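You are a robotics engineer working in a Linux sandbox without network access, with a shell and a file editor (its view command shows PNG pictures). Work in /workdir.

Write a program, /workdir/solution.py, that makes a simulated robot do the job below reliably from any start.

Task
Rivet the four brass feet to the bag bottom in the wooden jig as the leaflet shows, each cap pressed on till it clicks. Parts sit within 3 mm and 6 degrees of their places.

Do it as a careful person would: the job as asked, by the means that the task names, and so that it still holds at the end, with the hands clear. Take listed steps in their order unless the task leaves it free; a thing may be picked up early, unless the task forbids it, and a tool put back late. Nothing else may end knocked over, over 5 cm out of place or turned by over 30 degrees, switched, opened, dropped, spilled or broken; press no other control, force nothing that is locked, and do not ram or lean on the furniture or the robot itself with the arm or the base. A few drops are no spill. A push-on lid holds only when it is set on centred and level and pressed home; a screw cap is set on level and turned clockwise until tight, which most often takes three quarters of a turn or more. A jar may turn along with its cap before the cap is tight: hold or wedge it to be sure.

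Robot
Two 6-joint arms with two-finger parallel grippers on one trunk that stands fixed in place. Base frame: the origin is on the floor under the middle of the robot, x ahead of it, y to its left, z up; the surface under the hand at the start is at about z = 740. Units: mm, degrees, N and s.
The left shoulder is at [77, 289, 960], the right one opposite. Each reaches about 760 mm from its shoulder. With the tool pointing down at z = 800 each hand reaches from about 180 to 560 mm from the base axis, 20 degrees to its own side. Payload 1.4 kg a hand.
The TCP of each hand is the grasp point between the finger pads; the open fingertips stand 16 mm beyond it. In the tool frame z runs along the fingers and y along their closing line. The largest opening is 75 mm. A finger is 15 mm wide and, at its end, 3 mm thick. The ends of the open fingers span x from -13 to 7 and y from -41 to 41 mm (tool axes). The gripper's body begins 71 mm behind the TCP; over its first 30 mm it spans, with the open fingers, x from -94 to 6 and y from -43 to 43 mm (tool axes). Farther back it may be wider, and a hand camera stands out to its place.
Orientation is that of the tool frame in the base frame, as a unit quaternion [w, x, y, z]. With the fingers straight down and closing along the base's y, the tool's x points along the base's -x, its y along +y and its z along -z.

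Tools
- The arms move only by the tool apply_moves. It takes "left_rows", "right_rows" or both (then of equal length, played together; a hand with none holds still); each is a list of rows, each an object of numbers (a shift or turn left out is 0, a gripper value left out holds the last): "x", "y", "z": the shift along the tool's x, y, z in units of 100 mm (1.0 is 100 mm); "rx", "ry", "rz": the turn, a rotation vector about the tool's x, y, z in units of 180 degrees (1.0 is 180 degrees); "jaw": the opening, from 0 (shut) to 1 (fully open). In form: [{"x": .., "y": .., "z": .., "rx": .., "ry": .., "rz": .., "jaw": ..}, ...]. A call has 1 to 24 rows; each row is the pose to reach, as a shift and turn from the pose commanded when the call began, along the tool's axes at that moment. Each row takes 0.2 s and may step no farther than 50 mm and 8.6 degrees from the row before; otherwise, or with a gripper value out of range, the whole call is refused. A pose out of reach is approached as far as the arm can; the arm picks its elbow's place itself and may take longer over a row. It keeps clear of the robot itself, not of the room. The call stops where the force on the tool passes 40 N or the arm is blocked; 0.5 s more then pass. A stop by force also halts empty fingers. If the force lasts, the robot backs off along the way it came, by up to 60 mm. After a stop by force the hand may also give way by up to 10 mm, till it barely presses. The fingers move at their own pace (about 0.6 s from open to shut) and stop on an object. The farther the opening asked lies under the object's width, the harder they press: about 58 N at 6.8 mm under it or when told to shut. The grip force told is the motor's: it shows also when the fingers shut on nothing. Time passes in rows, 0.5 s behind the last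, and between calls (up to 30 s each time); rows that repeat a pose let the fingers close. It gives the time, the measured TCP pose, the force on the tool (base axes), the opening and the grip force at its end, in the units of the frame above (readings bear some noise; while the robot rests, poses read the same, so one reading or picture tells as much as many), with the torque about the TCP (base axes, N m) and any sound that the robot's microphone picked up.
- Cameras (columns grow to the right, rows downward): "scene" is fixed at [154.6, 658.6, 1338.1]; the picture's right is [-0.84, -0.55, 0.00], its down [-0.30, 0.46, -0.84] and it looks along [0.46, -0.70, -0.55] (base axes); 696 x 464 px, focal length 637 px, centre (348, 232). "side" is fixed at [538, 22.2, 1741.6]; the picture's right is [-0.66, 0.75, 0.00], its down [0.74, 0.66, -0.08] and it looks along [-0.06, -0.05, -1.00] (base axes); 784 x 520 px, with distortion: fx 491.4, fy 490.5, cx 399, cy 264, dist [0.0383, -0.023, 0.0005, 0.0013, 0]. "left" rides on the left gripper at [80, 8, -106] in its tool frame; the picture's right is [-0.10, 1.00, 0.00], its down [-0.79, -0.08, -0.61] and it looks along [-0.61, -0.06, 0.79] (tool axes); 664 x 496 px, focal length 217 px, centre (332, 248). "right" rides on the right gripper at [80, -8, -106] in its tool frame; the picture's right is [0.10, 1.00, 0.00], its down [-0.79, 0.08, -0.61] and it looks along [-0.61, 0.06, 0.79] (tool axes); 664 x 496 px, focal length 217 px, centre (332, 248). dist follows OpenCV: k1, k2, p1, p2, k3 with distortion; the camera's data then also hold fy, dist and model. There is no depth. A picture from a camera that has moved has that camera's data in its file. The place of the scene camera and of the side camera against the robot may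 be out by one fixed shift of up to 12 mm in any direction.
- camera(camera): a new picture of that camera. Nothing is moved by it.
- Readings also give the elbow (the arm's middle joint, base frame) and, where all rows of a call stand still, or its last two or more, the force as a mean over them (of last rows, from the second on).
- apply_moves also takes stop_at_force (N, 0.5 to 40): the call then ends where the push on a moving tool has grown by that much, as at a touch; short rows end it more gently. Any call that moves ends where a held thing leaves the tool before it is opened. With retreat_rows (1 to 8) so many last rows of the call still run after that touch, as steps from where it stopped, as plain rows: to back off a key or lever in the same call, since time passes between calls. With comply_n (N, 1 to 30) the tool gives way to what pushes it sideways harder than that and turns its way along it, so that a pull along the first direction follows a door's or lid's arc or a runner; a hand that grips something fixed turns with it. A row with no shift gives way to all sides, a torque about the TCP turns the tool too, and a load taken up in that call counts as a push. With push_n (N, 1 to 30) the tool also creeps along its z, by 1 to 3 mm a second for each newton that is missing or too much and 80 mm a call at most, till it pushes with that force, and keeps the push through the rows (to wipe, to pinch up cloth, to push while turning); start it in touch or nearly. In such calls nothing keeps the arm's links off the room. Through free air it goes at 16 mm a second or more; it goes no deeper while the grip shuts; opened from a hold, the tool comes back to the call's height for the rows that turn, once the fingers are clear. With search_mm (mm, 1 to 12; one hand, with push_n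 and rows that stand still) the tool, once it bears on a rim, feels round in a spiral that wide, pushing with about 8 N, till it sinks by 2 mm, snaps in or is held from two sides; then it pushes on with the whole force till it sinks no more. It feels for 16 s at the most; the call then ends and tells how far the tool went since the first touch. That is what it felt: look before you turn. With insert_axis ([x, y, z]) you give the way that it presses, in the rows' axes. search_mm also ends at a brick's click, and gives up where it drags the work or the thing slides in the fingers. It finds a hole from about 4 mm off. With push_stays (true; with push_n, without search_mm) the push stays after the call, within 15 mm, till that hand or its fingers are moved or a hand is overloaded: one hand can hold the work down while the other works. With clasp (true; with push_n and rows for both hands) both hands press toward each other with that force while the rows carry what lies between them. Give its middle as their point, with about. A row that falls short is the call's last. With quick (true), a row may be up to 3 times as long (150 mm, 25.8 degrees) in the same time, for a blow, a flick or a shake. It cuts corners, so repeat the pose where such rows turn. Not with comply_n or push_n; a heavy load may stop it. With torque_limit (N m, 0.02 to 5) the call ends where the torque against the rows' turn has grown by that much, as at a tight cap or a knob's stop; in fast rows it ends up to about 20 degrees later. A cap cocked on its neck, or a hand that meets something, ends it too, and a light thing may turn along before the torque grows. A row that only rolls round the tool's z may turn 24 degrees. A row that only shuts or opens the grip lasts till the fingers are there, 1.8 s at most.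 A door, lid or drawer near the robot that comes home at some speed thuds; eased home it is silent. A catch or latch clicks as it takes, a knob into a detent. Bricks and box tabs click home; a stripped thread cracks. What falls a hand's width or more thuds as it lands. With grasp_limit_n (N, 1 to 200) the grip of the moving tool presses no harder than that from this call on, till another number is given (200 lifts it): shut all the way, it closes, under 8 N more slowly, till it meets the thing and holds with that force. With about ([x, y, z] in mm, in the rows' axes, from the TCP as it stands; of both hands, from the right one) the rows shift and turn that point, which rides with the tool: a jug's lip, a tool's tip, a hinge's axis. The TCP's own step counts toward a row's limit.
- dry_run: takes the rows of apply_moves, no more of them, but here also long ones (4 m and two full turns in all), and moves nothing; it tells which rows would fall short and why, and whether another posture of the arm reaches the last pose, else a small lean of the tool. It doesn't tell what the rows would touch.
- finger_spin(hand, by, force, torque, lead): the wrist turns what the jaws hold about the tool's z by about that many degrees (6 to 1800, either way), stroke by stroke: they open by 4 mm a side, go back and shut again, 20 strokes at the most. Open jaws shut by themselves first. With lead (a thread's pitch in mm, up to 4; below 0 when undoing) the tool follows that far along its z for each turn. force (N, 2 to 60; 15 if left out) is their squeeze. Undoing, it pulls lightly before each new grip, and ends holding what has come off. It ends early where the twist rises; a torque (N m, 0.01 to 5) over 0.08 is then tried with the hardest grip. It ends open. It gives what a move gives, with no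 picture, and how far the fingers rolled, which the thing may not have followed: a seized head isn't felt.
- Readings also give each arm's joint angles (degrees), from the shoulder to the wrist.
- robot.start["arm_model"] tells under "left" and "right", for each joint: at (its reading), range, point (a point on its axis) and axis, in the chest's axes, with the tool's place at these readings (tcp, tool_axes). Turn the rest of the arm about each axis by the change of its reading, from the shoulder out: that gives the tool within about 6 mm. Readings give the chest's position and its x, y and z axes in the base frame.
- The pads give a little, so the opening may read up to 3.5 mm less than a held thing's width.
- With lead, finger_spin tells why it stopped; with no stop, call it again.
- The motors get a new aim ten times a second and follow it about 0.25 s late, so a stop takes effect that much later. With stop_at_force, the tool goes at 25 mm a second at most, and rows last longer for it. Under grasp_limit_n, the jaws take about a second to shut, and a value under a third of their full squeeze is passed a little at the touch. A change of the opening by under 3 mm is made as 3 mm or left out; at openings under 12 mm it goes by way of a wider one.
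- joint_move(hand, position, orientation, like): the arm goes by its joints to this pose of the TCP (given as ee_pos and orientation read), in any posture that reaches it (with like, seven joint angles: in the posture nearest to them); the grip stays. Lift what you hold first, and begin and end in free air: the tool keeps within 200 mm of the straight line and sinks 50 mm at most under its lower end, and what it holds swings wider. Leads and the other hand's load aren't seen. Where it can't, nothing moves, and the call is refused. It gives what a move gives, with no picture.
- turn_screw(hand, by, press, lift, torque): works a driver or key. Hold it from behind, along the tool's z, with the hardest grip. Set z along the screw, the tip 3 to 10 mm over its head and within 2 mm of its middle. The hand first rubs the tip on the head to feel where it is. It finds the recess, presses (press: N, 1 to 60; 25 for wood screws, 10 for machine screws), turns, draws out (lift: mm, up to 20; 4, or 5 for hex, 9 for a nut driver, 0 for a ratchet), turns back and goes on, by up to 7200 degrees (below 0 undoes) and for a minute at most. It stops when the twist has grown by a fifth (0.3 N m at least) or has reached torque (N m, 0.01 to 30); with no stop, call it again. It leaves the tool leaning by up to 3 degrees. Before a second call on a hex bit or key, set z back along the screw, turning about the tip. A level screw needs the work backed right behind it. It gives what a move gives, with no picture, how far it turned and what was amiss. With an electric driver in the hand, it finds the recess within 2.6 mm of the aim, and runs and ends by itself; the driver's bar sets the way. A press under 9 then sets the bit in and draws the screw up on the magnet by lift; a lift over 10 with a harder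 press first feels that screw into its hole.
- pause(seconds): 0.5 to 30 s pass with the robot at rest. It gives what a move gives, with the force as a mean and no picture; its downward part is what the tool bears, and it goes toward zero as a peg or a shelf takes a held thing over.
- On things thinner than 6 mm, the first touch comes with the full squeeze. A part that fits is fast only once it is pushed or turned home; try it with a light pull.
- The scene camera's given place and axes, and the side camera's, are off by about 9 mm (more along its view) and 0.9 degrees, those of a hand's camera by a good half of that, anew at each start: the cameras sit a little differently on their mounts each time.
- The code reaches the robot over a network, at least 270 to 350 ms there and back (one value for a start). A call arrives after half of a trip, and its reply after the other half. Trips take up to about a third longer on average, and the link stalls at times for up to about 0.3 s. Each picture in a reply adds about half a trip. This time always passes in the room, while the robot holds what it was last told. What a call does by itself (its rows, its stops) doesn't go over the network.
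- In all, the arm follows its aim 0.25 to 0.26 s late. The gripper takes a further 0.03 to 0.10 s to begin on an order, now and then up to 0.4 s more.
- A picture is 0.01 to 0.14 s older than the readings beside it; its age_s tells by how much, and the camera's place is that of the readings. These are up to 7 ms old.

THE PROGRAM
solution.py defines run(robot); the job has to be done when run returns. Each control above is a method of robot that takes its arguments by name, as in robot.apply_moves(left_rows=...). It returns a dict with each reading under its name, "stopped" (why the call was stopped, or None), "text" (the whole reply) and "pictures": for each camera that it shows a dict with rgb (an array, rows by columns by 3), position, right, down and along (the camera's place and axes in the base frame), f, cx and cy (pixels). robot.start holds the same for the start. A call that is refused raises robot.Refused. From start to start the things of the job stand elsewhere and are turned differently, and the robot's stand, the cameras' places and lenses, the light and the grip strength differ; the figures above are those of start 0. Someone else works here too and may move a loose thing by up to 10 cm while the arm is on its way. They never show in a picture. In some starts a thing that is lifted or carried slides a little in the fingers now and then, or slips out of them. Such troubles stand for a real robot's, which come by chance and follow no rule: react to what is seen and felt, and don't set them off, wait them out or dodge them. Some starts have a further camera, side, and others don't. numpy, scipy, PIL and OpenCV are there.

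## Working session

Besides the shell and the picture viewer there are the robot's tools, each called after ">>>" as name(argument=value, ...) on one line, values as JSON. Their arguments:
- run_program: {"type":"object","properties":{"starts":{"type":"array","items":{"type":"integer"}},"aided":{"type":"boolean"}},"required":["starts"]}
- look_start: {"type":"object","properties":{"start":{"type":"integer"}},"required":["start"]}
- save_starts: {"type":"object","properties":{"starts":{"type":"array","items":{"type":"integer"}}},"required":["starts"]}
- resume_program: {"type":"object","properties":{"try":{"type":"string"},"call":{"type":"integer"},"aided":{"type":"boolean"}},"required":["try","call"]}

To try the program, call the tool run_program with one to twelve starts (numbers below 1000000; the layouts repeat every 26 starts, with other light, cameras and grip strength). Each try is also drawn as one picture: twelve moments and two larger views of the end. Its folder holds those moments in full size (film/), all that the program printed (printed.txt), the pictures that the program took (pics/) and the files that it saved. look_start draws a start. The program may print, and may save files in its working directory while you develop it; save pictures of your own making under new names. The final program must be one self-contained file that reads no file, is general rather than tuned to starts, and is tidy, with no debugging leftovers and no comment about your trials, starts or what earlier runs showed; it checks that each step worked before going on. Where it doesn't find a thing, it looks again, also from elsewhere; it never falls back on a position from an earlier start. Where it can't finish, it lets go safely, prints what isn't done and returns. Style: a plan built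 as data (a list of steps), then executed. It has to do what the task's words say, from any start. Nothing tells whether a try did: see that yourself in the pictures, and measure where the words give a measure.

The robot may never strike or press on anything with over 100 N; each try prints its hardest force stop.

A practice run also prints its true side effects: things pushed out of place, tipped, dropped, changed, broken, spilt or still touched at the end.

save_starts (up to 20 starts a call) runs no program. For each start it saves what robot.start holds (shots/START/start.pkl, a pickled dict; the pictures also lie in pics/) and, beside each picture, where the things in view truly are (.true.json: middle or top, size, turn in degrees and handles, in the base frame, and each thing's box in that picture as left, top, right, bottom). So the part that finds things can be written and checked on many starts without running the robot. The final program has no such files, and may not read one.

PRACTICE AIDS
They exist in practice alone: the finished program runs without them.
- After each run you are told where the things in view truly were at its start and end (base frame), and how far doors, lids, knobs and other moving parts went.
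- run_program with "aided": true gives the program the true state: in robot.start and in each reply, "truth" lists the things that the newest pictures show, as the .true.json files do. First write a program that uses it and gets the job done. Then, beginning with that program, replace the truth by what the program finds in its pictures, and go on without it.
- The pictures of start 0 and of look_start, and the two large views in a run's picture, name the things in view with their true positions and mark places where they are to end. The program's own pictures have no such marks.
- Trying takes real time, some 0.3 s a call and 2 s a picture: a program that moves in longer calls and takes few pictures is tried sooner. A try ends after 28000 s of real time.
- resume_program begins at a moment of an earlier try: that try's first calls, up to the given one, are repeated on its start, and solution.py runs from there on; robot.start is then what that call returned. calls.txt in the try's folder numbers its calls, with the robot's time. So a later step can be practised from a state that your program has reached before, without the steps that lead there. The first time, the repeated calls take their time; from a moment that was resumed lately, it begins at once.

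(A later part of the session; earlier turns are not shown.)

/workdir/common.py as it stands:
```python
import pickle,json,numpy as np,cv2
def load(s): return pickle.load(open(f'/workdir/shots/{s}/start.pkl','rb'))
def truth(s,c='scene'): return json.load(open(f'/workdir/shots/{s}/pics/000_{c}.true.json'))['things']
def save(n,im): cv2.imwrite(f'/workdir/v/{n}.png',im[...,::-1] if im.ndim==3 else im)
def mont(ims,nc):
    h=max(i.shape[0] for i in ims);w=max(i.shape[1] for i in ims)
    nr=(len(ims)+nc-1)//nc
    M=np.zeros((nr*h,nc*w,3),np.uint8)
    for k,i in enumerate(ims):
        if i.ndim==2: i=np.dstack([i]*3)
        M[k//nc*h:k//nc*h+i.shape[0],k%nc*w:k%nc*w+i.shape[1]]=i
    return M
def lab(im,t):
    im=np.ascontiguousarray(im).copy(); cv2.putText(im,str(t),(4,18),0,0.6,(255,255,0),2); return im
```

>>> run_program(starts=[104,105,106,107,108,109,110,111,112,113,114,118], aided=false)

```text
start 104: the program ran to its end; ended at 652 s after 352 calls; force stops 0; side effects: none; picture: runs/045_start104/film.png
truly, at the start (base frame, mm): red bottom panel middle [615.0, 68.0, 755.0], turned -97.0 degrees; bottom stiffener middle [701.0, 57.0, 756.0], turned -97.0 degrees; brass bag foot middle [396.0, 170.0, 754.0], turned -100.0 degrees; brass bag foot middle [680.0, 262.0, 754.0], turned 159.0 degrees; brass bag foot middle [433.0, -18.0, 754.0], turned 15.0 degrees; brass bag foot middle [519.0, 200.0, 754.0], turned 34.0 degrees; rivet cap middle [339.0, -3.0, 746.0], turned -67.0 degrees; rivet cap middle [567.0, -191.0, 746.0], turned -108.0 degrees; rivet cap middle [503.0, -270.0, 746.0], turned -178.0 degrees; rivet cap middle [439.0, 118.0, 746.0], turned -165.0 degrees; black cord lock plunger middle [510.0, 387.0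, 763.0], turned -90.0 degrees; teal cord lock plunger middle [570.0, 387.0, 763.0], turned -90.0 degrees; cord lock spring middle [510.0, 443.0, 755.0], turned -90.0 degrees; panel rest middle [659.0, 62.0, 747.0], turned -97.0 degrees; spring block middle [570.0, 415.0, 746.0], turned -90.0 degrees
truly, at the end (base frame, mm): red bottom panel middle [510.0, 30.0, 765.0], turned -90.0 degrees; bottom stiffener middle [510.0, 30.0, 769.0], turned -90.0 degrees; brass bag foot middle [526.0, 105.0, 764.0], turned -110.0 degrees; brass bag foot middle [495.0, 106.0, 764.0], turned 147.0 degrees; brass bag foot middle [526.0, -45.0, 764.0], turned 2.0 degrees; brass bag foot middle [494.0, -45.0, 764.0], turned 4.0 degrees; rivet cap middle [526.0, -45.0, 778.0], turned -94.0 degrees; rivet cap middle [495.0, 106.0, 777.0], turned -75.0 degrees; rivet cap middle [494.0, -45.0, 778.0], turned -160.0 degrees; rivet cap middle [526.0, 106.0, 778.0], turned -163.0 degrees; black cord lock plunger middle [510.0, 387.0, 763.0], turned -90.0 degrees; teal cord lock plunger middle [570.0, 387.0, 763.0], turned -90.0 degrees; cord lock spring middle [510.0, 443.0, 755.0], turned -90.0 degrees; panel rest middle [659.0, 66.0, 747.0], turned -98.0 degrees; spring block middle [570.0, 415.0, 746.0], turned -90.0 degrees; cord lock spring middle [570.0, 443.0, 755.0], turned -90.0 degrees
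All four feet are riveted.
calls 352 cpu 74

start 105: the program ran to its end; ended at 617 s after 349 calls; force stops 0; side effects: none; picture: runs/045_start105/film.png
truly, at the start (base frame, mm): red bottom panel middle [556.0, 90.0, 755.0], turned -93.0 degrees; bottom stiffener middle [643.0, 85.0, 756.0], turned -93.0 degrees; brass bag foot middle [423.0, 233.0, 754.0], turned 148.0 degrees; brass bag foot middle [566.0, 264.0, 754.0], turned -127.0 degrees; brass bag foot middle [363.0, 104.0, 754.0], turned 34.0 degrees; brass bag foot middle [716.0, 327.0, 754.0], turned 86.0 degrees; rivet cap middle [529.0, -39.0, 746.0], turned 157.0 degrees; rivet cap middle [499.0, -91.0, 746.0], turned 73.0 degrees; rivet cap middle [543.0, -184.0, 746.0], turned -57.0 degrees; rivet cap middle [358.0, -219.0, 746.0], turned -31.0 degrees; black cord lock plunger middle [460.0, 437.0, 763.0], turned -90.0 degrees; panel rest middle [601.0, 87.0, 747.0], turned -93.0 degrees; teal cord lock plunger middle [520.0, 437.0, 763.0], turned -90.0 degrees; cord lock spring middle [460.0, 493.0, 755.0], turned -90.0 degrees
truly, at the end (base frame, mm): red bottom panel middle [460.0, 80.0, 765.0], turned -90.0 degrees; bottom stiffener middle [460.0, 80.0, 769.0], turned 90.0 degrees; brass bag foot middle [444.0, 5.0, 764.0], turned -161.0 degrees; brass bag foot middle [475.0, 5.0, 764.0], turned 16.0 degrees; brass bag foot middle [445.0, 156.0, 764.0], turned 67.0 degrees; rivet cap middle [445.0, 156.0, 778.0], turned 169.0 degrees; rivet cap middle [476.0, 155.0, 777.0], turned 100.0 degrees; rivet cap middle [444.0, 5.0, 778.0], turned -44.0 degrees; rivet cap middle [476.0, 5.0, 778.0], turned -18.0 degrees; panel rest middle [601.0, 87.0,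 747.0], turned -93.0 degrees; black cord lock plunger middle [460.0, 437.0, 763.0], turned -90.0 degrees; teal cord lock plunger middle [520.0, 437.0, 763.0], turned -90.0 degrees; cord lock spring middle [460.0, 493.0, 755.0], turned -90.0 degrees; spring block middle [520.0, 465.0, 746.0], turned -90.0 degrees; red cord lock plunger middle [580.0, 437.0, 763.0], turned -90.0 degrees; cord lock spring middle [520.0, 493.0, 755.0], turned -90.0 degrees
All four feet are riveted.
calls 349 cpu 57

start 106: the program ran to its end; ended at 643 s after 349 calls; force stops 0; side effects: none; picture: runs/045_start106/film.png
truly, at the start (base frame, mm): red bottom panel middle [609.0, 17.0, 755.0], turned -92.0 degrees; bottom stiffener middle [696.0, 14.0, 756.0], turned -92.0 degrees; brass bag foot middle [402.0, -76.0, 754.0], turned 122.0 degrees; brass bag foot middle [369.0, 122.0, 754.0], turned 137.0 degrees; brass bag foot middle [447.0, 9.0, 754.0], turned 71.0 degrees; brass bag foot middle [577.0, 270.0, 754.0], turned 140.0 degrees; rivet cap middle [461.0, 105.0, 746.0], turned -53.0 degrees; rivet cap middle [512.0, -211.0, 746.0], turned 174.0 degrees; rivet cap middle [422.0, 97.0, 746.0], turned -48.0 degrees; rivet cap middle [609.0, -171.0, 746.0], turned 117.0 degrees; black cord lock plunger middle [510.0, 337.0, 763.0], turned -90.0 degrees; teal cord lock plunger middle [570.0, 337.0, 763.0], turned -90.0 degrees; cord lock spring middle [510.0, 393.0, 755.0], turned -90.0 degrees; spring block middle [570.0, 365.0, 746.0], turned -90.0 degrees; cord lock spring middle [570.0, 393.0, 755.0], turned -90.0 degrees; red cord lock plunger middle [630.0, 337.0, 763.0], turned -90.0 degrees
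truly, at the end (base frame, mm): red bottom panel middle [509.0, -19.0, 765.0], turned -90.0 degrees; bottom stiffener middle [509.0, -20.0, 769.0], turned -90.0 degrees; brass bag foot middle [525.0, -95.0, 764.0], turned 123.0 degrees; brass bag foot middle [494.0, -95.0, 764.0], turned 71.0 degrees; brass bag foot middle [494.0, 56.0, 764.0], turned 109.0 degrees; rivet cap middle [494.0, 56.0, 778.0], turned -54.0 degrees; rivet cap middle [526.0, -95.0, 778.0], turned 174.0 degrees; rivet cap middle [527.0, 56.0, 778.0], turned -48.0 degrees; rivet cap middle [494.0, -95.0, 778.0], turned 132.0 degrees; black cord lock plunger middle [510.0, 337.0, 763.0], turned -90.0 degrees; cord lock spring middle [510.0, 393.0, 755.0], turned -90.0 degrees; teal cord lock plunger middle [570.0, 337.0, 763.0], turned -90.0 degrees; spring block middle [570.0, 365.0, 746.0], turned -90.0 degrees; cord lock spring middle [570.0, 393.0, 755.0], turned -90.0 degrees; red cord lock plunger middle [630.0, 337.0, 763.0], turned -90.0 degrees; panel rest middle [654.0, 18.0, 747.0], turned -92.0 degrees
All four feet are riveted.
calls 349 cpu 83

start 107: the program ran to its end; ended at 696 s after 371 calls; force stops 0; side effects: none; picture: runs/045_start107/film.png
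truly, at the start (base frame, mm): red bottom panel middle [560.0, -20.0, 755.0], turned -90.0 degrees; bottom stiffener middle [647.0, -20.0, 756.0], turned -90.0 degrees; brass bag foot middle [501.0, 132.0, 754.0], turned -104.0 degrees; brass bag foot middle [569.0, 175.0, 754.0], turned 4.0 degrees; brass bag foot middle [414.0, 193.0, 754.0], turned -120.0 degrees; brass bag foot middle [576.0, 114.0, 754.0], turned 144.0 degrees; rivet cap middle [415.0, -226.0, 746.0], turned -37.0 degrees; rivet cap middle [511.0, -275.0, 746.0], turned -3.0 degrees; rivet cap middle [626.0, -171.0, 746.0], turned 155.0 degrees; rivet cap middle [583.0, -275.0, 746.0], turned 168.0 degrees; cord lock spring middle [460.0, 393.0, 755.0], turned -90.0 degrees; black cord lock plunger middle [460.0, 337.0, 763.0], turned -90.0 degrees; cord lock spring middle [520.0, 393.0, 755.0], turned -90.0 degrees; teal cord lock plunger middle [520.0, 337.0, 763.0], turned -90.0 degrees; spring block middle [520.0, 365.0, 746.0], turned -90.0 degrees; cord lock spring middle [580.0, 393.0, 755.0], turned -90.0 degrees
truly, at the end (base frame, mm): red bottom panel middle [459.0, -20.0, 765.0], turned -90.0 degrees; bottom stiffener middle [460.0, -19.0, 769.0], turned -89.0 degrees; brass bag foot middle [476.0, 55.0, 764.0], turned -119.0 degrees; brass bag foot middle [444.0, -95.0, 764.0], turned -25.0 degrees; brass bag foot middle [476.0, -94.0, 764.0], turned -149.0 degrees; brass bag foot middle [444.0, 55.0, 764.0], turned 131.0 degrees; rivet cap middle [476.0, -94.0, 778.0], turned -21.0 degrees; rivet cap middle [476.0, 55.0, 777.0], turned 43.0 degrees; rivet cap middle [444.0, 55.0, 777.0], turned -174.0 degrees; rivet cap middle [444.0, -95.0, 777.0], turned -158.0 degrees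; black cord lock plunger middle [460.0, 337.0, 763.0], turned -90.0 degrees; teal cord lock plunger middle [520.0, 337.0, 763.0], turned -90.0 degrees; cord lock spring middle [460.0, 393.0, 755.0], turned -90.0 degrees; spring block middle [520.0, 365.0, 746.0], turned -90.0 degrees; red cord lock plunger middle [580.0, 337.0, 763.0], turned -90.0 degrees; cord lock spring middle [520.0, 393.0, 755.0], turned -90.0 degrees
All four feet are riveted.
calls 371 cpu 63

start 108: the program ran to its end; ended at 708 s after 355 calls; force stops 0; side effects: none; picture: runs/045_start108/film.png
truly, at the start (base frame, mm): red bottom panel middle [554.0, 69.0, 755.0], turned -89.0 degrees; bottom stiffener middle [641.0, 70.0, 756.0], turned -89.0 degrees; brass bag foot middle [473.0, 234.0, 754.0], turned 170.0 degrees; brass bag foot middle [516.0, 353.0, 754.0], turned 114.0 degrees; brass bag foot middle [459.0, 282.0, 754.0], turned 96.0 degrees; brass bag foot middle [578.0, 252.0, 754.0], turned 105.0 degrees; rivet cap middle [605.0, -72.0, 746.0], turned -73.0 degrees; rivet cap middle [377.0, 42.0, 746.0], turned -159.0 degrees; rivet cap middle [378.0, -46.0, 746.0], turned -171.0 degrees; rivet cap middle [574.0, -119.0, 746.0], turned 102.0 degrees; cord lock spring middle [460.0, 493.0, 755.0], turned -90.0 degrees; black cord lock plunger middle [460.0, 437.0, 763.0], turned -90.0 degrees; cord lock spring middle [520.0, 493.0, 755.0], turned -90.0 degrees; teal cord lock plunger middle [520.0, 437.0, 763.0], turned -90.0 degrees; spring block middle [520.0, 465.0, 746.0], turned -90.0 degrees; cord lock spring middle [580.0, 493.0, 755.0], turned -90.0 degrees
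truly, at the end (base frame, mm): red bottom panel middle [460.0, 80.0, 765.0], turned 89.0 degrees; bottom stiffener middle [460.0, 79.0, 769.0], turned 90.0 degrees; brass bag foot middle [477.0, 155.0, 764.0], turned 169.0 degrees; brass bag foot middle [444.0, 5.0, 764.0], turned 80.0 degrees; brass bag foot middle [476.0, 5.0, 764.0], turned 66.0 degrees; brass bag foot middle [445.0, 155.0, 764.0], turned 90.0 degrees; rivet cap middle [444.0, 5.0, 777.0], turned -44.0 degrees; rivet cap middle [476.0, 5.0, 778.0], turned -145.0 degrees; rivet cap middle [477.0, 155.0, 777.0], turned -142.0 degrees; rivet cap middle [445.0, 155.0, 777.0], turned 124.0 degrees; black cord lock plunger middle [460.0, 437.0, 763.0], turned -90.0 degrees; panel rest middle [598.0, 72.0, 747.0], turned -89.0 degrees; teal cord lock plunger middle [520.0, 437.0, 763.0], turned -90.0 degrees; cord lock spring middle [460.0, 493.0, 755.0], turned -90.0 degrees; spring block middle [520.0, 465.0, 746.0], turned -90.0 degrees; red cord lock plunger middle [580.0, 437.0, 763.0], turned -90.0 degrees
press cap 3 on till it clicks: the cap is not where it was
All four feet are riveted.
calls 355 cpu 94

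start 109: the program ran to its end; ended at 686 s after 364 calls; force stops 0; side effects: none; picture: runs/045_start109/film.png
truly, at the start (base frame, mm): red bottom panel middle [562.0, -4.0, 755.0], turned -98.0 degrees; bottom stiffener middle [648.0, -16.0, 756.0], turned -98.0 degrees; brass bag foot middle [348.0, 127.0, 754.0], turned 160.0 degrees; brass bag foot middle [376.0, 260.0, 754.0], turned 83.0 degrees; brass bag foot middle [556.0, 206.0, 754.0], turned -92.0 degrees; brass bag foot middle [449.0, 122.0, 754.0], turned -20.0 degrees; rivet cap middle [349.0, -213.0, 746.0], turned -170.0 degrees; rivet cap middle [614.0, -192.0, 746.0], turned 11.0 degrees; rivet cap middle [533.0, -136.0, 746.0], turned -134.0 degrees; rivet cap middle [423.0, -231.0, 746.0], turned -80.0 degrees; black cord lock plunger middle [460.0, 287.0, 763.0], turned -90.0 degrees; panel rest middle [606.0, -10.0, 747.0], turned -98.0 degrees; teal cord lock plunger middle [520.0, 287.0, 763.0], turned -90.0 degrees; cord lock spring middle [460.0, 343.0, 755.0], turned -90.0 degrees; spring block middle [520.0, 315.0, 746.0], turned -90.0 degrees
truly, at the end (base frame, mm): red bottom panel middle [460.0, -69.0, 765.0], turned -90.0 degrees; bottom stiffener middle [460.0, -69.0, 769.0], turned -90.0 degrees; brass bag foot middle [476.0, -145.0, 764.0], turned 115.0 degrees; brass bag foot middle [476.0, 5.0, 764.0], turned 70.0 degrees; brass bag foot middle [445.0, 5.0, 764.0], turned -107.0 degrees; brass bag foot middle [444.0, -145.0, 764.0], turned -52.0 degrees; rivet cap middle [476.0, -145.0, 778.0], turned -171.0 degrees; rivet cap middle [445.0, 5.0, 777.0], turned 26.0 degrees; rivet cap middle [444.0, -145.0, 777.0], turned -134.0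 degrees; rivet cap middle [476.0, 5.0, 777.0], turned -66.0 degrees; black cord lock plunger middle [460.0, 287.0, 763.0], turned -90.0 degrees; teal cord lock plunger middle [520.0, 287.0, 763.0], turned -90.0 degrees; cord lock spring middle [460.0, 343.0, 755.0], turned -90.0 degrees; spring block middle [520.0, 315.0, 746.0], turned -90.0 degrees; cord lock spring middle [520.0, 343.0, 755.0], turned -90.0 degrees; red cord lock plunger middle [580.0, 287.0, 763.0], turned -90.0 degrees
All four feet are riveted.
calls 364 cpu 79

start 110: the program ran to its end; ended at 668 s after 349 calls; force stops 0; side effects: none; picture: runs/045_start110/film.png
truly, at the start (base frame, mm): red bottom panel middle [561.0, -23.0, 755.0], turned -94.0 degrees; bottom stiffener middle [648.0, -29.0, 756.0], turned -94.0 degrees; brass bag foot middle [350.0, -58.0, 754.0], turned 25.0 degrees; brass bag foot middle [488.0, 161.0, 754.0], turned -57.0 degrees; brass bag foot middle [329.0, -14.0, 754.0], turned -153.0 degrees; brass bag foot middle [578.0, 170.0, 754.0], turned 93.0 degrees; rivet cap middle [362.0, 113.0, 746.0], turned -143.0 degrees; rivet cap middle [473.0, -213.0, 746.0], turned 78.0 degrees; rivet cap middle [395.0, -162.0, 746.0], turned 125.0 degrees; rivet cap middle [434.0, -260.0, 746.0], turned 0.0 degrees; cord lock spring middle [460.0, 393.0, 755.0], turned -90.0 degrees; black cord lock plunger middle [460.0, 337.0, 763.0], turned -90.0 degrees; cord lock spring middle [520.0, 393.0, 755.0], turned -90.0 degrees; teal cord lock plunger middle [520.0, 337.0, 763.0], turned -90.0 degrees; spring block middle [520.0, 365.0, 746.0], turned -90.0 degrees; panel rest middle [606.0, -26.0, 747.0], turned -94.0 degrees
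truly, at the end (base frame, mm): red bottom panel middle [459.0, -20.0, 765.0], turned -90.0 degrees; bottom stiffener middle [460.0, -20.0, 769.0], turned -90.0 degrees; brass bag foot middle [475.0, -95.0, 764.0], turned 14.0 degrees; brass bag foot middle [444.0, -95.0, 764.0], turned -85.0 degrees; brass bag foot middle [476.0, 55.0, 764.0], turned -135.0 degrees; brass bag foot middle [444.0, 56.0, 764.0], turned 80.0 degrees; rivet cap middle [475.0, 55.0, 778.0], turned -105.0 degrees; rivet cap middle [444.0, 56.0, 777.0], turned 112.0 degrees; rivet cap middle [476.0, -95.0, 778.0], turned 130.0 degrees; rivet cap middle [444.0, -95.0, 777.0], turned 19.0 degrees; black cord lock plunger middle [460.0, 337.0, 763.0], turned -90.0 degrees; teal cord lock plunger middle [520.0, 337.0, 763.0], turned -90.0 degrees; cord lock spring middle [460.0, 393.0, 755.0], turned -90.0 degrees; spring block middle [520.0, 365.0, 746.0], turned -90.0 degrees; cord lock spring middle [520.0, 393.0, 755.0], turned -90.0 degrees; red cord lock plunger middle [580.0, 337.0, 763.0], turned -90.0 degrees
press cap 2 on till it clicks: the cap is not where it was
All four feet are riveted.
calls 349 cpu 88

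start 111: the program ran to its end; ended at 613 s after 334 calls; force stops 0; side effects: none; picture: runs/045_start111/film.png
truly, at the start (base frame, mm): red bottom panel middle [545.0, -16.0, 755.0], turned -91.0 degrees; bottom stiffener middle [632.0, -17.0, 756.0], turned -91.0 degrees; brass bag foot middle [500.0, 265.0, 754.0], turned 12.0 degrees; brass bag foot middle [311.0, 65.0, 754.0], turned -176.0 degrees; brass bag foot middle [367.0, -29.0, 754.0], turned 152.0 degrees; brass bag foot middle [572.0, 145.0, 754.0], turned -158.0 degrees; rivet cap middle [540.0, -191.0, 746.0], turned 66.0 degrees; rivet cap middle [667.0, -240.0, 746.0], turned -32.0 degrees; rivet cap middle [396.0, -224.0, 746.0], turned -10.0 degrees; rivet cap middle [306.0, -25.0, 746.0], turned -21.0 degrees; black cord lock plunger middle [460.0, 337.0, 763.0], turned -90.0 degrees; teal cord lock plunger middle [520.0, 337.0, 763.0], turned -90.0 degrees; panel rest middle [590.0, -16.0, 747.0], turned -91.0 degrees; cord lock spring middle [460.0, 393.0, 755.0], turned -90.0 degrees; spring block middle [520.0, 365.0, 746.0], turned -90.0 degrees; red cord lock plunger middle [580.0, 337.0, 763.0], turned -90.0 degrees
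truly, at the end (base frame, mm): red bottom panel middle [459.0, -19.0, 765.0], turned -90.0 degrees; bottom stiffener middle [459.0, -20.0, 769.0], turned -90.0 degrees; brass bag foot middle [444.0, -95.0, 764.0], turned -33.0 degrees; brass bag foot middle [475.0, 56.0, 764.0], turned -167.0 degrees; brass bag foot middle [476.0, -94.0, 764.0], turned 151.0 degrees; brass bag foot middle [443.0, 55.0, 764.0], turned -171.0 degrees; rivet cap middle [444.0, -95.0, 777.0], turned 77.0 degrees; rivet cap middle [443.0, 55.0, 777.0], turned 11.0 degrees; rivet cap middle [476.0, -94.0, 777.0], turned -11.0 degrees; rivet cap middle [475.0, 56.0, 778.0], turned 7.0 degrees; black cord lock plunger middle [460.0, 337.0, 763.0], turned -90.0 degrees; cord lock spring middle [460.0, 393.0, 755.0], turned -90.0 degrees; teal cord lock plunger middle [520.0, 337.0, 763.0], turned -90.0 degrees; spring block middle [520.0, 365.0, 746.0], turned -90.0 degrees; cord lock spring middle [520.0, 393.0, 755.0], turned -90.0 degrees; red cord lock plunger middle [580.0, 337.0, 763.0], turned -90.0 degrees
All four feet are riveted.
calls 334 cpu 57

start 112: the program ran to its end; ended at 627 s after 339 calls; force stops 0; side effects: none; picture: runs/045_start112/film.png
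truly, at the start (base frame, mm): red bottom panel middle [548.0, -38.0, 755.0], turned -92.0 degrees; bottom stiffener middle [635.0, -40.0, 756.0], turned -92.0 degrees; brass bag foot middle [279.0, 20.0, 754.0], turned 12.0 degrees; brass bag foot middle [326.0, 57.0, 754.0], turned 164.0 degrees; brass bag foot middle [399.0, 80.0, 754.0], turned -31.0 degrees; brass bag foot middle [416.0, 215.0, 754.0], turned -121.0 degrees; rivet cap middle [307.0, -78.0, 746.0], turned -90.0 degrees; rivet cap middle [402.0, -297.0, 746.0], turned 85.0 degrees; rivet cap middle [343.0, -261.0, 746.0], turned 24.0 degrees; rivet cap middle [490.0, -216.0, 746.0], turned 24.0 degrees; black cord lock plunger middle [460.0, 287.0, 763.0], turned -90.0 degrees; teal cord lock plunger middle [520.0, 287.0, 763.0], turned -90.0 degrees; panel rest middle [593.0, -39.0, 747.0], turned -92.0 degrees; cord lock spring middle [460.0, 343.0, 755.0], turned -90.0 degrees; spring block middle [520.0, 315.0, 746.0], turned -90.0 degrees; red cord lock plunger middle [580.0, 287.0, 763.0], turned -90.0 degrees
truly, at the end (base frame, mm): red bottom panel middle [458.0, -70.0, 765.0], turned 90.0 degrees; bottom stiffener middle [459.0, -70.0, 769.0], turned 90.0 degrees; brass bag foot middle [475.0, -145.0, 764.0], turned -34.0 degrees; brass bag foot middle [475.0, 4.0, 764.0], turned 149.0 degrees; brass bag foot middle [443.0, -145.0, 764.0], turned -62.0 degrees; brass bag foot middle [444.0, 5.0, 764.0], turned -138.0 degrees; rivet cap middle [443.0, -146.0, 778.0], turned -123.0 degrees; rivet cap middle [476.0, 5.0, 778.0], turned 128.0 degrees; rivet cap middle [475.0, -145.0, 777.0], turned 37.0 degrees; rivet cap middle [443.0, 5.0, 778.0], turned 52.0 degrees; black cord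 lock plunger middle [460.0, 287.0, 763.0], turned -90.0 degrees; teal cord lock plunger middle [520.0, 287.0, 763.0], turned -90.0 degrees; spring block middle [520.0, 315.0, 746.0], turned -90.0 degrees; cord lock spring middle [520.0, 343.0, 755.0], turned -90.0 degrees; red cord lock plunger middle [580.0, 287.0, 763.0], turned -90.0 degrees; panel rest middle [595.0, -39.0, 747.0], turned -91.0 degrees
stand foot 2 in its pocket: the foot is not where it was
All four feet are riveted.
calls 339 cpu 79

start 113: the program ran to its end; ended at 589 s after 334 calls; force stops 0; side effects: none; picture: runs/045_start113/film.png
truly, at the start (base frame, mm): red bottom panel middle [559.0, 197.0, 755.0], turned -90.0 degrees; bottom stiffener middle [646.0, 197.0, 756.0], turned -90.0 degrees; brass bag foot middle [327.0, 119.0, 754.0], turned 102.0 degrees; brass bag foot middle [391.0, 345.0, 754.0], turned -28.0 degrees; brass bag foot middle [455.0, 233.0, 754.0], turned 103.0 degrees; brass bag foot middle [372.0, 163.0, 754.0], turned 18.0 degrees; rivet cap middle [506.0, -228.0, 746.0], turned -96.0 degrees; rivet cap middle [402.0, 33.0, 746.0], turned -77.0 degrees; rivet cap middle [655.0, -44.0, 746.0], turned 158.0 degrees; rivet cap middle [361.0, 51.0, 746.0], turned -139.0 degrees; black cord lock plunger middle [460.0, 437.0, 763.0], turned -90.0 degrees; panel rest middle [604.0, 197.0, 747.0], turned -90.0 degrees; teal cord lock plunger middle [520.0, 437.0, 763.0], turned -90.0 degrees; cord lock spring middle [460.0, 493.0, 755.0], turned -90.0 degrees
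truly, at the end (base frame, mm): red bottom panel middle [460.0, 79.0, 765.0], turned 90.0 degrees; bottom stiffener middle [460.0, 79.0, 769.0], turned -89.0 degrees; brass bag foot middle [476.0, 5.0, 764.0], turned 104.0 degrees; brass bag foot middle [476.0, 155.0, 764.0], turned -56.0 degrees; brass bag foot middle [444.0, 155.0, 764.0], turned 106.0 degrees; brass bag foot middle [444.0, 5.0, 764.0], turned 6.0 degrees; rivet cap middle [444.0, 5.0, 778.0], turned -78.0 degrees; rivet cap middle [476.0, 155.0, 778.0], turned -90.0 degrees; rivet cap middle [444.0, 155.0, 778.0], turned -170.0 degrees; rivet cap middle [476.0, 6.0, 778.0], turned -122.0 degrees; black cord lock plunger middle [460.0, 437.0, 763.0], turned -90.0 degrees; panel rest middle [602.0, 198.0, 747.0], turned -90.0 degrees; teal cord lock plunger middle [520.0, 437.0, 763.0], turned -90.0 degrees; cord lock spring middle [460.0, 493.0, 755.0], turned -90.0 degrees; spring block middle [520.0, 465.0, 746.0], turned -90.0 degrees; red cord lock plunger middle [580.0, 437.0, 763.0], turned -90.0 degrees
All four feet are riveted.
calls 334 cpu 60

start 114: the program ran to its end; ended at 680 s after 358 calls; force stops 0; side effects: none; picture: runs/045_start114/film.png
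truly, at the start (base frame, mm): red bottom panel middle [557.0, -22.0, 755.0], turned -82.0 degrees; bottom stiffener middle [643.0, -11.0, 756.0], turned -82.0 degrees; brass bag foot middle [552.0, 157.0, 754.0], turned 104.0 degrees; brass bag foot middle [529.0, 221.0, 754.0], turned 104.0 degrees; brass bag foot middle [326.0, -24.0, 754.0], turned -116.0 degrees; brass bag foot middle [574.0, 198.0, 754.0], turned -27.0 degrees; rivet cap middle [516.0, 129.0, 746.0], turned -102.0 degrees; rivet cap middle [636.0, -207.0, 746.0], turned 41.0 degrees; rivet cap middle [561.0, -202.0, 746.0], turned 91.0 degrees; rivet cap middle [502.0, -316.0, 746.0], turned 142.0 degrees; black cord lock plunger middle [460.0, 337.0, 763.0], turned -90.0 degrees; teal cord lock plunger middle [520.0, 337.0, 763.0], turned -90.0 degrees; cord lock spring middle [460.0, 393.0, 755.0], turned -90.0 degrees; spring block middle [520.0, 365.0, 746.0], turned -90.0 degrees; red cord lock plunger middle [580.0, 337.0, 763.0], turned -90.0 degrees; cord lock spring middle [520.0, 393.0, 755.0], turned -90.0 degrees
truly, at the end (base frame, mm): red bottom panel middle [459.0, -20.0, 765.0], turned -90.0 degrees; bottom stiffener middle [459.0, -20.0, 769.0], turned -90.0 degrees; brass bag foot middle [443.0, -95.0, 764.0], turned 75.0 degrees; brass bag foot middle [476.0, 55.0, 764.0], turned 90.0 degrees; brass bag foot middle [476.0, -96.0, 764.0], turned -131.0 degrees; brass bag foot middle [444.0, 55.0, 764.0], turned -36.0 degrees; rivet cap middle [476.0, 55.0, 777.0], turned -113.0 degrees; rivet cap middle [445.0, 55.0, 778.0], turned 74.0 degrees; rivet cap middle [443.0, -95.0, 777.0], turned 84.0 degrees; rivet cap middle [476.0, -96.0, 777.0], turned 174.0 degrees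; black cord lock plunger middle [460.0, 337.0, 763.0], turned -90.0 degrees; teal cord lock plunger middle [520.0, 337.0, 763.0], turned -90.0 degrees; cord lock spring middle [460.0, 393.0, 755.0], turned -90.0 degrees; spring block middle [520.0, 365.0, 746.0], turned -90.0 degrees; red cord lock plunger middle [580.0, 337.0, 763.0], turned -90.0 degrees; panel rest middle [600.0, -12.0, 747.0], turned -82.0 degrees
press cap 3 on till it clicks: the cap is not where it was
All four feet are riveted.
calls 358 cpu 85

start 118: the program ran to its end; ended at 1512 s after 717 calls; force stops 0; side effects: none; picture: runs/045_start118/film.png
truly, at the start (base frame, mm): red bottom panel middle [618.0, -2.0, 755.0], turned -93.0 degrees; bottom stiffener middle [705.0, -7.0, 756.0], turned -93.0 degrees; brass bag foot middle [422.0, 46.0, 754.0], turned 69.0 degrees; brass bag foot middle [338.0, 19.0, 754.0], turned 164.0 degrees; brass bag foot middle [434.0, -9.0, 754.0], turned 118.0 degrees; brass bag foot middle [394.0, 170.0, 754.0], turned 134.0 degrees; rivet cap middle [556.0, -155.0, 746.0], turned -70.0 degrees; rivet cap middle [742.0, -208.0, 746.0], turned -155.0 degrees; rivet cap middle [527.0, -211.0, 746.0], turned 168.0 degrees; rivet cap middle [422.0, -319.0, 746.0], turned -33.0 degrees; cord lock spring middle [510.0, 393.0, 755.0], turned -90.0 degrees; black cord lock plunger middle [510.0, 337.0, 763.0], turned -90.0 degrees; cord lock spring middle [570.0, 393.0, 755.0], turned -90.0 degrees; teal cord lock plunger middle [570.0, 337.0, 763.0], turned -90.0 degrees; spring block middle [570.0, 365.0, 746.0], turned -90.0 degrees; cord lock spring middle [630.0, 393.0, 755.0], turned -90.0 degrees
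truly, at the end (base frame, mm): red bottom panel middle [510.0, -19.0, 765.0], turned -90.0 degrees; bottom stiffener middle [561.0, -105.0, 752.0], turned -90.0 degrees; brass bag foot middle [494.0, 56.0, 764.0], turned 73.0 degrees; brass bag foot middle [526.0, -95.0, 764.0], turned 137.0 degrees; brass bag foot middle [494.0, -95.0, 764.0], turned 104.0 degrees; brass bag foot middle [526.0, 56.0, 764.0], turned 123.0 degrees; rivet cap middle [494.0, 56.0, 777.0], turned -69.0 degrees; rivet cap middle [494.0, -95.0, 777.0], turned -142.0 degrees; rivet cap middle [526.0, 56.0, 777.0], turned 177.0 degrees; rivet cap middle [526.0, -95.0, 777.0], turned -1.0 degrees; black cord lock plunger middle [510.0, 337.0, 763.0], turned -90.0 degrees; cord lock spring middle [510.0, 393.0, 755.0], turned -90.0 degrees; teal cord lock plunger middle [570.0, 337.0, 763.0], turned -90.0 degrees; spring block middle [570.0, 365.0, 746.0], turned -90.0 degrees; cord lock spring middle [570.0, 393.0, 755.0], turned -90.0 degrees; red cord lock plunger middle [630.0, 337.0, 763.0], turned -90.0 degrees
lay the red panel on the feet: the red panel is not where it was
lay the red panel on the feet: the red panel is not where it was
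lay the stiffener on the panel: the stiffener is not where it was
lay the stiffener on the panel: the stiffener is not where it was
put the panel rest back: the fingers do not get to the rest
put the panel rest back: the fingers do not get to the rest
put the panel rest back: the fingers do not get to the rest
put the panel rest back: the right arm did not get where it was sent
put the panel rest back: the rest is not where it was
press cap 1 on till it clicks: the cap did not click
press cap 2 on till it clicks: the cap is not where it was
press cap 2 on till it clicks: the cap did not click
press cap 2 on till it clicks: the cap did not click
press cap 2 on till it clicks: the cap did not click
press cap 3 on till it clicks: the cap is not where it was
press cap 3 on till it clicks: the fingers do not get to the cap
press cap 4 on till it clicks: the cap did not click
see that the bottom lies flat in the jig: the bottom does not lie flat in the jig
see that the bottom lies flat in the jig: the bottom does not lie flat in the jig
All four feet are riveted.
calls 717 cpu 280
```

View /workdir/runs/045_start118/film.png

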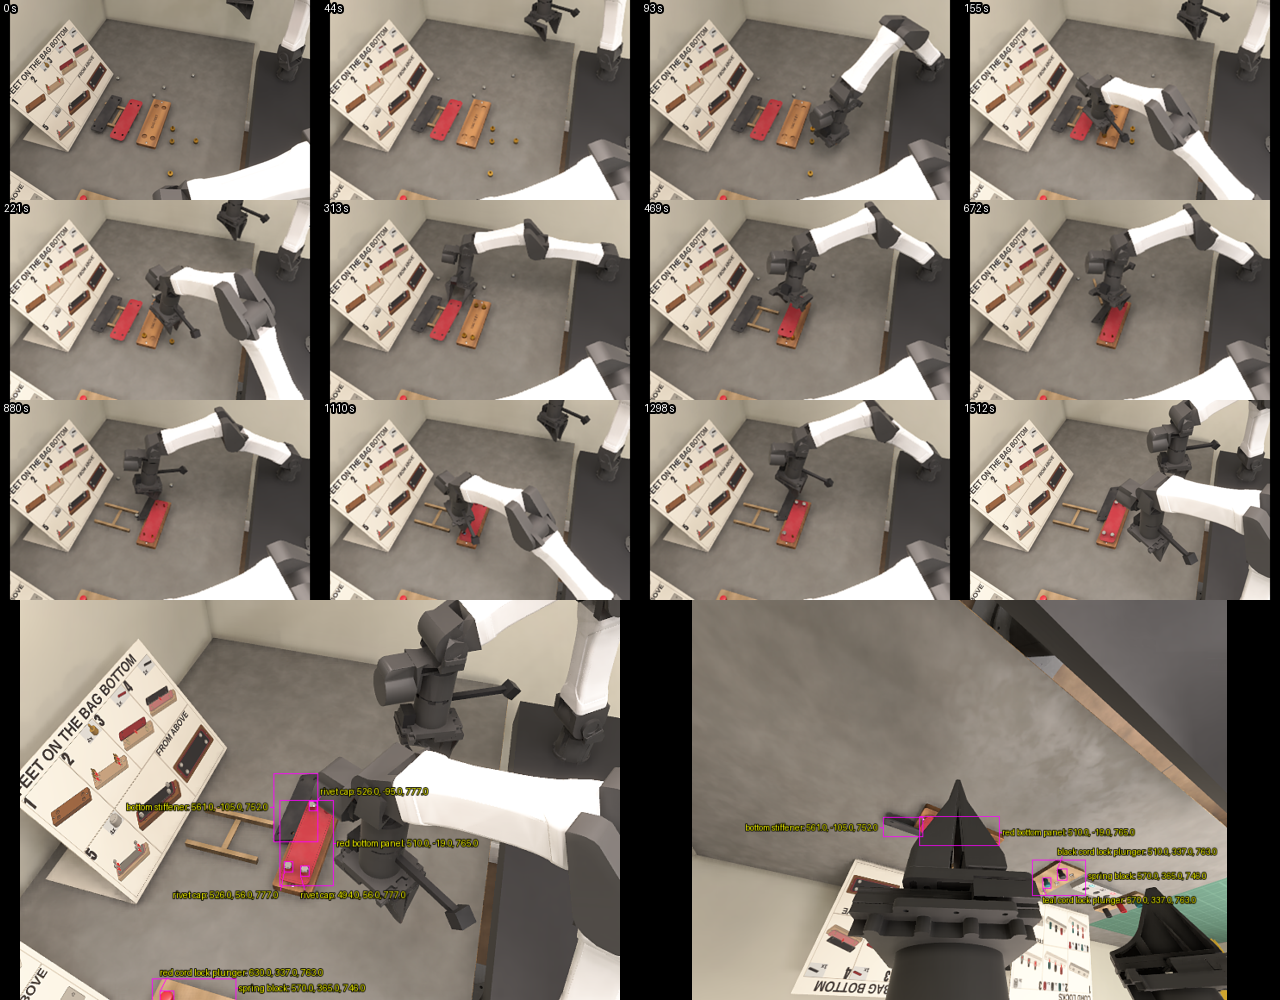

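```bash
cd /workdir; grep -n "==\|RECOVER\|TAKE\|SLIDE\|CONFIRMED\|PUT" runs/045_start118/log.txt | cut -c1-190 | sed -n 18,80p; cat mo.py
```

```text
241: CONFIRMED foot [-0.29  0.34 -0.11] tilt 0.3
242:== lay the red panel on the feet #135
255: TAKE right red panel at [626.  -6. 754.] cost 8.1 lean-25 roll3 yaw-89 grip [74.5 -0.1 49.7] q [ 11.  75.  41.  51.  67. 107.]
273: RECOVER #157 Lost('the red panel is not where it was')
297: TAKE right red panel at [625.  -8. 755.] cost 8.9 lean-35 roll2 yaw-88 grip [66.7 -0.1 62.6] q [  9.  77.  42.  48.  57. 104.]
314: PUT red panel at [519.6 -38.1 779.2]
329: TAKE right red panel at [520. -38. 779.] cost 2.5 lean15 roll-0 yaw93 grip [ 1.5  0.  15.7] q [ 32.  62.  51.  55.  78. -56.]
344: RECOVER #210 Lost('the red panel is not where it was')
356: TAKE right red panel at [528. -38. 779.] cost 3.0 lean-20 roll-0 yaw-88 grip [ 0.2  0.  16.3] q [ 21.  54.  74.  40.  72. 114.]
374: PUT red panel at [519.1 -29.1 764.3]
399: CONFIRMED red panel [0.34 1.3  0.09] tilt 0.4
400:== lay the stiffener on the panel #249
401: SLIDE to [ -60. -180.    0.    0.    0.  -54.]
402:  TAKE right rest at [671.  -7. 754.] cost 4.0 lean30 roll-0 yaw-0 grip [-55.5  45.   40.1] q [ 29.  67.  52.  31. 106.  30.]
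419: TAKE right stiffener at [ 632. -220.  755.] cost 2.6 lean20 roll-0 yaw37 grip [ 2.1  0.  17. ] q [  8.  65.  52.  41.  83. -23.]
432: RECOVER #272 Lost('the stiffener is not where it was')
444: TAKE right stiffener at [ 639. -227.  754.] cost 3.8 lean30 roll0 yaw37 grip [ 2.9  0.  17.3] q [  6.  57.  70.  22.  77. -24.]
461: PUT stiffener at [519.1 -29.1 767.2]
465: RECOVER #296 Lost('the stiffener is not where it was')
477:== put the panel rest back #309
478: SLIDE to [0. 0. 0. 0. 0. 0.]
479:  TAKE right rest at [ 608. -186.  754.] cost 3.2 lean30 roll-0 yaw-54 grip [-40.8  45.   31.6] q [ 23.  53.  79.  38. 120.  78.]
492: RECOVER #317 Trouble('the fingers do not get to the rest')
496: SLIDE to [0. 0. 0. 0. 0. 0.]
497:  TAKE right rest at [ 607. -186.  754.] cost 7.1 lean30 roll-0 yaw-54 grip [-40.8  45.   31.6] q [ 23.  52.  79.  38. 120.  79.]
515: RECOVER #331 Trouble('the fingers do not get to the rest')
519: SLIDE to [0. 0. 0. 0. 0. 0.]
520:  TAKE right rest at [ 606. -189.  754.] cost 7.9 lean45 roll-0 yaw-55 grip [-34.3  45.   42.3] q [ 28.  54.  80.  38. 136.  86.]
538: RECOVER #345 Trouble('the fingers do not get to the rest')
542: SLIDE to [0. 0. 0. 0. 0. 0.]
543:  TAKE right rest at [ 603. -190.  754.] cost 11.0 lean30 roll-0 yaw-58 grip [-40.8  45.   31.6] q [ 23.  53.  78.  42. 121.  84.]
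561: RECOVER #359 Trouble('the right arm did not get where it was sent')
565: SLIDE to [0. 0. 0. 0. 0. 0.]
566:  TAKE right rest at [ 601. -192.  754.] cost 11.0 lean30 roll-0 yaw-60 grip [-40.8  45.   31.6] q [ 23.  54.  76.  44. 121.  87.]
575: RECOVER #366 Lost('the rest is not where it was')
587: SLIDE to [0. 0. 0. 0. 0. 0.]
588:  TAKE right rest at [ 580. -214.  754.] cost 8.4 lean35 roll-0 yaw-73 grip [-25.   45.   25.7] q [ 23.  55.  75.  51. 126. 101.]
605:== press cap 1 on till it clicks #394
607: TAKE right cap at [ 446. -332.  740.] cost 1.1 lean10 roll0 yaw-0 grip [ 1.9  0.  19.3] q [ -3.  33. 115.  18.  91.   1.]
624: PUT cap at [ 538.9 -103.2  771.2]
644: CONFIRMED cap [-0.06  1.03  1.8 ] tilt 0.1
662: CONFIRMED cap [-1.22 -0.39  0.16] tilt 1.5
663: RECOVER #432 Trouble('the cap did not click')
675:== press cap 2 on till it clicks #442
677: TAKE right cap at [ 545. -220.  740.] cost 2.6 lean25 roll0 yaw15 grip [ 3.8  0.  19.9] q [ 11.  42. 100.   8.  90.   0.]
685: RECOVER #446 Lost('the cap is not where it was')
699: TAKE right cap at [ 521. -242.  740.] cost 2.6 lean25 roll0 yaw15 grip [ 3.8  0.  19.9] q [  9.  37. 109.   4.  90.  -2.]
715: PUT cap at [531.3  46.6 771.2]
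738: CONFIRMED cap [ 1.01 -0.1   1.83] tilt 0.3
754: CONFIRMED cap [-0.37  0.74 -1.18] tilt 0.4
755: RECOVER #496 Trouble('the cap did not click')
777: CONFIRMED cap [-0.11  0.52 -1.37] tilt 0.5
778: RECOVER #514 Trouble('the cap did not click')
798: CONFIRMED cap [-0.13  0.95 -1.38] tilt 0.3
799: RECOVER #530 Trouble('the cap did not click')
812:== press cap 3 on till it clicks #541
814: TAKE right cap at [ 571. -162.  740.] cost 1.2 lean10 roll0 yaw30 grip [ 1.9  0.  19.3] q [17. 65. 53. 48. 89. -9.]
822: RECOVER #546 Lost('the cap is not where it was')
836: TAKE left cap at [604. -38. 740.] cost 5.0 lean40 roll0 yaw-60 grip [ 5.7  0.  19.6] q [ 28.  72.  46.  25.  69. -25.]
848: RECOVER #566 Trouble('the fingers do not get to the cap')
853: TAKE right cap at [ 759. -204.  740.] cost 6.6 lean50 roll0 yaw15 grip [ 7.  0. 19.] q [ 8. 73. 51.  2. 87. -2.]
870: PUT cap at [ 440.  -100.   739.8]
882: TAKE right cap at [ 440. -100.  740.] cost 1.0 lean5 roll0 yaw30 grip [ 1.4  0.  18.9] q [31. 49. 86. 37. 91.  5.]
import sys,cv2,numpy as np
from common import mont,lab
# usage: mo.py run ncol scale box(x0,y0,x1,y1 in 2x px | all) n1 n2 ...
run,nc,sc,box=sys.argv[1],int(sys.argv[2]),float(sys.argv[3]),sys.argv[4]
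ims=[]
for n in sys.argv[5:]:
    r=run
    if ':' in n: r,n=n.split(':');r=run.split('_')[0]+'_start'+r
    im=cv2.imread(f'/workdir/runs/{r}/o_{int(n):03d}.jpg')
    if box!='all': b=list(map(int,box.split(',')));im=im[b[1]:b[3],b[0]:b[2]]
    ims.append(lab(cv2.resize(im,None,fx=sc,fy=sc,interpolation=cv2.INTER_AREA if sc<1 else cv2.INTER_CUBIC),n))
cv2.imwrite('/workdir/v/m.png',mont(ims,nc))
```

```bash
cd /workdir; sed -n '419,478p' runs/045_start118/log.txt | cut -c1-230; ls runs/045_start118 | grep "o_2[6-9]\|o_30"; tail -42 runs/045_start118/log.txt | cut -c1-200
```

```text
 TAKE right stiffener at [ 632. -220.  755.] cost 2.6 lean20 roll-0 yaw37 grip [ 2.1  0.  17. ] q [  8.  65.  52.  41.  83. -23.]
    cam [-0.34 -0.59  0.64  0.09  0.04 -0.02] share 1.00 n206
  look #265 anchored
    fit stiffener [ 631.9 -221.1  755.2] d[-0.18 -1.43 -0.   -0.    0.   -0.12] share 0.93 n179
  glide #266 t573 F[-1. -0.  0.] w68.0 g0 to [ 628.7 -223.3  785.9] err [ 1.16  0.7   1.66 -0.12 -0.25  0.09]
  look #267 
    fit stiffener [ 630.9 -222.   755.2] d[-0.95 -0.86 -0.   -0.    0.    0.13] share 0.78 n178
  glide #268 t575 F[ 0.  1. -0.] w68.0 g0 to [ 627.8 -224.2  771.9] err [-1.44 -0.94 -1.57 -0.13  0.21 -0.14]
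  glide #269 t576 F[-5. -0.  1.] w68.0 g0 to [ 627.8 -224.2  771.9] err [-1.48  0.2  -0.39  0.19  0.18  0.25]
  glide #270 t578 F[ 4.  1. -1.] w68.0 g0 to [ 627.8 -224.2  771.9] err [ 0.52 -0.63  1.7  -0.27 -0.07 -0.07]
  CALL #271 t581 F[4. 1. 1.] w24.1 g0 {'grasp_limit_n': 15.0} [] [611.7, -214.3, 782.6]
  CALL #272 t583 F[-2.  0. -0.] w0.0 g40 {'grasp_limit_n': 15.0} [] [610.4, -213.6, 781.9]
  !! take Lost('the stiffener is not where it was')
 RECOVER #272 Lost('the stiffener is not where it was')
  CALL #276 t588 F[ 0. -0.  0.] w20.9 g0 {'position': [313.6, 452.3, 928.7]} [] [313.8, 451.9, 928.5]
  CALL #277 t590 F[-1.  0.  0.] w59.8 g0 {'position': [610.3, -212.9, 827.4]} [] [610.1, -213.5, 826.5]
    cam [ 0.06  0.02  0.11  0.07 -0.03 -0.05] share 1.00 n140
  look #279 anchored
    cam [0. 0. 0. 0. 0. 0.] share 0.00 n0
  look #281 
    cam [-0.29  0.02 -0.01  0.04  0.06  0.03] share 0.99 n208
  look #283 anchored
    cam [ 0.68 -0.22  0.31  0.02 -0.13 -0.06] share 0.92 n98
  look #285 anchored
 TRUTH []
 TAKE right stiffener at [ 639. -227.  754.] cost 3.8 lean30 roll0 yaw37 grip [ 2.9  0.  17.3] q [  6.  57.  70.  22.  77. -24.]
    cam [ 0.36 -0.48  0.31  0.16 -0.04 -0.01] share 1.00 n167
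  look #287 anchored
    fit stiffener [ 638.9 -227.6  754. ] d[-0.51 -1.06 -0.    0.   -0.   -0.2 ] share 0.92 n196
  glide #288 t640 F[-0.  1. -0.] w67.7 g0 to [ 634.  -231.3  784.5] err [ 0.36 -0.49  0.25  0.02  0.03  0.14]
  look #289 
    fit stiffener [ 638.6 -227.9  754. ] d[-0.31 -0.29 -0.   -0.    0.   -0.01] share 0.93 n196
  glide #290 t642 F[1. 0. 0.] w67.7 g0 to [ 633.7 -231.6  770.5] err [-0.8   0.58  0.35  0.09  0.04  0.25]
  CALL #291 t644 F[-1.  0.  1.] w50.0 g0 {'grasp_limit_n': 15.0} [] [614.7, -224.6, 777.0]
  CALL #292 t645 F[0. 1. 1.] w49.3 g12 {'grasp_limit_n': 15.0} [] [614.7, -224.8, 777.1]
    cam [ 0.53 -0.18 -0.08 -0.   -0.05 -0.06] share 0.96 n139
  look #293 anchored
    fit stiffener [ 638.4 -227.6  754. ] d[ 0.63 -0.07  0.    0.   -0.    0.03] share 0.91 n170
 glide #294 t648 F[ 0. -0. -0.] w49.3 g12 to [ 632.  -231.9  791.8] err [-1.59 -0.22 -2.9  -0.04  0.33 -0.06]
   cam [ 0.08 -0.68 -0.48  0.06  0.03 -0.01] share 0.99 n168
 look #295 anchored
   load at [ 636.6 -227.8  772.7] tilt 0.5 grip [ 1.   -0.47 17.57]
 PUT stiffener at [519.1 -29.1 767.2]
  CALL #296 t652 F[ 2.  1. -1.] w27.7 g0 {} ['stopped in row 11 (right hand): the held thing left the tool; the commanded pose is now the measured one'] [516.3, -28.5, 817.3]
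  !! play Lost('the stiffener is not where it was')
  !! put Lost('the stiffener is not where it was')
 RECOVER #296 Lost('the stiffener is not where it was')
  CALL #300 t658 F[-0.  0.  0.] w20.9 g0 {'position': [313.8, 451.9, 928.5]} [] [313.9, 451.7, 928.5]
  CALL #301 t659 F[-1. -1. -0.] w59.8 g0 {'position': [518.2, -30.0, 863.9]} [] [518.2, -29.8, 863.5]
    cam [-0.09  0.11  0.23  0.06 -0.   -0.01] share 0.97 n198
  look #303 anchored
    cam [ 0.34  0.05 -0.01  0.04 -0.05 -0.01] share 0.98 n204
  look #305 anchored
    cam [ 0.02 -0.03 -0.02 -0.01 -0.   -0.  ] share 0.40 n5
  look #307 
    cam [-0.43 -0.31 -0.1   0.01  0.08 -0.05] share 0.99 n193
  look #309 anchored
 TRUTH []
== put the panel rest back #309
 SLIDE to [0. 0. 0. 0. 0. 0.]
o_263.jpg
o_265.jpg
o_267.jpg
o_279.jpg
o_281.jpg
o_283.jpg
o_285.jpg
o_287.jpg
o_289.jpg
o_293.jpg
o_295.jpg
o_303.jpg
o_305.jpg
o_307.jpg
o_309.jpg
  CALL #677 t1419 F[ 2. -1.  0.] w0.0 g36 {'position': [496.1, 31.1, 868.4]} [] [496.3, 31.3, 869.0]
  CALL #678 t1420 F[-0.  0. -0.] w0.0 g38 {'position': [268.8, -417.5, 928.7]} [] [268.4, -417.4, 928.7]
 TRUTH []
 standing [([507.0, -105.0, 771.0], 0), ([539.0, -103.0, 771.0], 0), ([531.0, 47.0, 771.0], 0), ([499.0, 45.0, 770.0], 0)]
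 PRESS left cost 0.9 lean10 roll0 yaw-42
    cam [-0.35 -0.64  0.18 -0.07  0.03 -0.09] share 0.94 n149
  look #680 anchored
  glide #681 t1425 F[ 0. -0.  0.] w0.0 g35 to [501.1  43.4 808. ] err [ 0.11 -1.26  0.07  0.01  0.17  0.02]
  glide #682 t1427 F[ 1. -1.  2.] w0.0 g35 to [501.1  43.4 797. ] err [ 1.56 -1.5   3.68 -0.14 -0.27 -0.02]
  CALL #683 t1429 F[-0. -0. 14.] w0.0 g35 {} ['heard: snap'] [494.2, 48.1, 798.0]
  push #683 t1429 F[-0. -0. 14.] w0.0 g35 [501.65  42.04 797.45]
== see that the bottom lies flat in the jig #685
   cam [-0.37  0.23 -0.2   0.05  0.05  0.04] share 0.97 n203
 look #687 anchored
   cam [-0.02 -0.05  0.08 -0.05 -0.01  0.03] share 0.85 n66
 look #689 anchored
   cam [-0.98  0.66 -0.1  -0.02  0.08  0.25] share 0.95 n222
 look #692 anchored
   cam [ 0.75 -0.04  0.57  0.05 -0.17 -0.02] share 0.91 n66
 look #694 anchored
 RECOVER #694 Trouble('the bottom does not lie flat in the jig')
  CALL #696 t1457 F[ 0.  1. -0.] w0.0 g35 {'position': [313.2, 452.4, 927.8]} [] [313.4, 452.3, 927.6]
  CALL #697 t1458 F[ 1.  1. -0.] w0.0 g38 {'position': [507.3, 6.1, 873.7]} [] [507.1, 6.0, 872.7]
 TRUTH []
   cam [-0.8  -0.69  0.08 -0.04  0.04 -0.15] share 0.96 n202
 look #700 anchored
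   cam [-0.12 -0.09  0.02 -0.05  0.02  0.02] share 0.85 n66
 look #702 anchored
   cam [-0.78  0.67  0.05  0.04  0.05  0.16] share 0.94 n217
 look #705 anchored
   cam [ 0.58 -0.13  0.35  0.   -0.13 -0.01] share 0.88 n72
 look #707 anchored
 RECOVER #707 Trouble('the bottom does not lie flat in the jig')
  CALL #709 t1489 F[-0. -0.  0.] w0.0 g36 {'position': [313.2, 454.8, 931.7]} [] [313.5, 454.6, 931.7]
  CALL #710 t1490 F[ 0. -0.  0.] w0.0 g38 {'position': [512.4, 3.9, 874.0]} [] [512.9, 3.8, 873.8]
 TRUTH []
   cam [-0.91 -0.52  0.04 -0.01  0.07 -0.12] share 0.96 n222
 look #713 anchored
   cam [-0.02  0.    0.04 -0.04 -0.    0.03] share 0.85 n66
 look #715 anchored
== take the hands clear #715
TRUTH []
```

```bash
cd /workdir; python mo.py 045_start118 2 0.6 all 303 305 307 309
```

```text
(no output)
```

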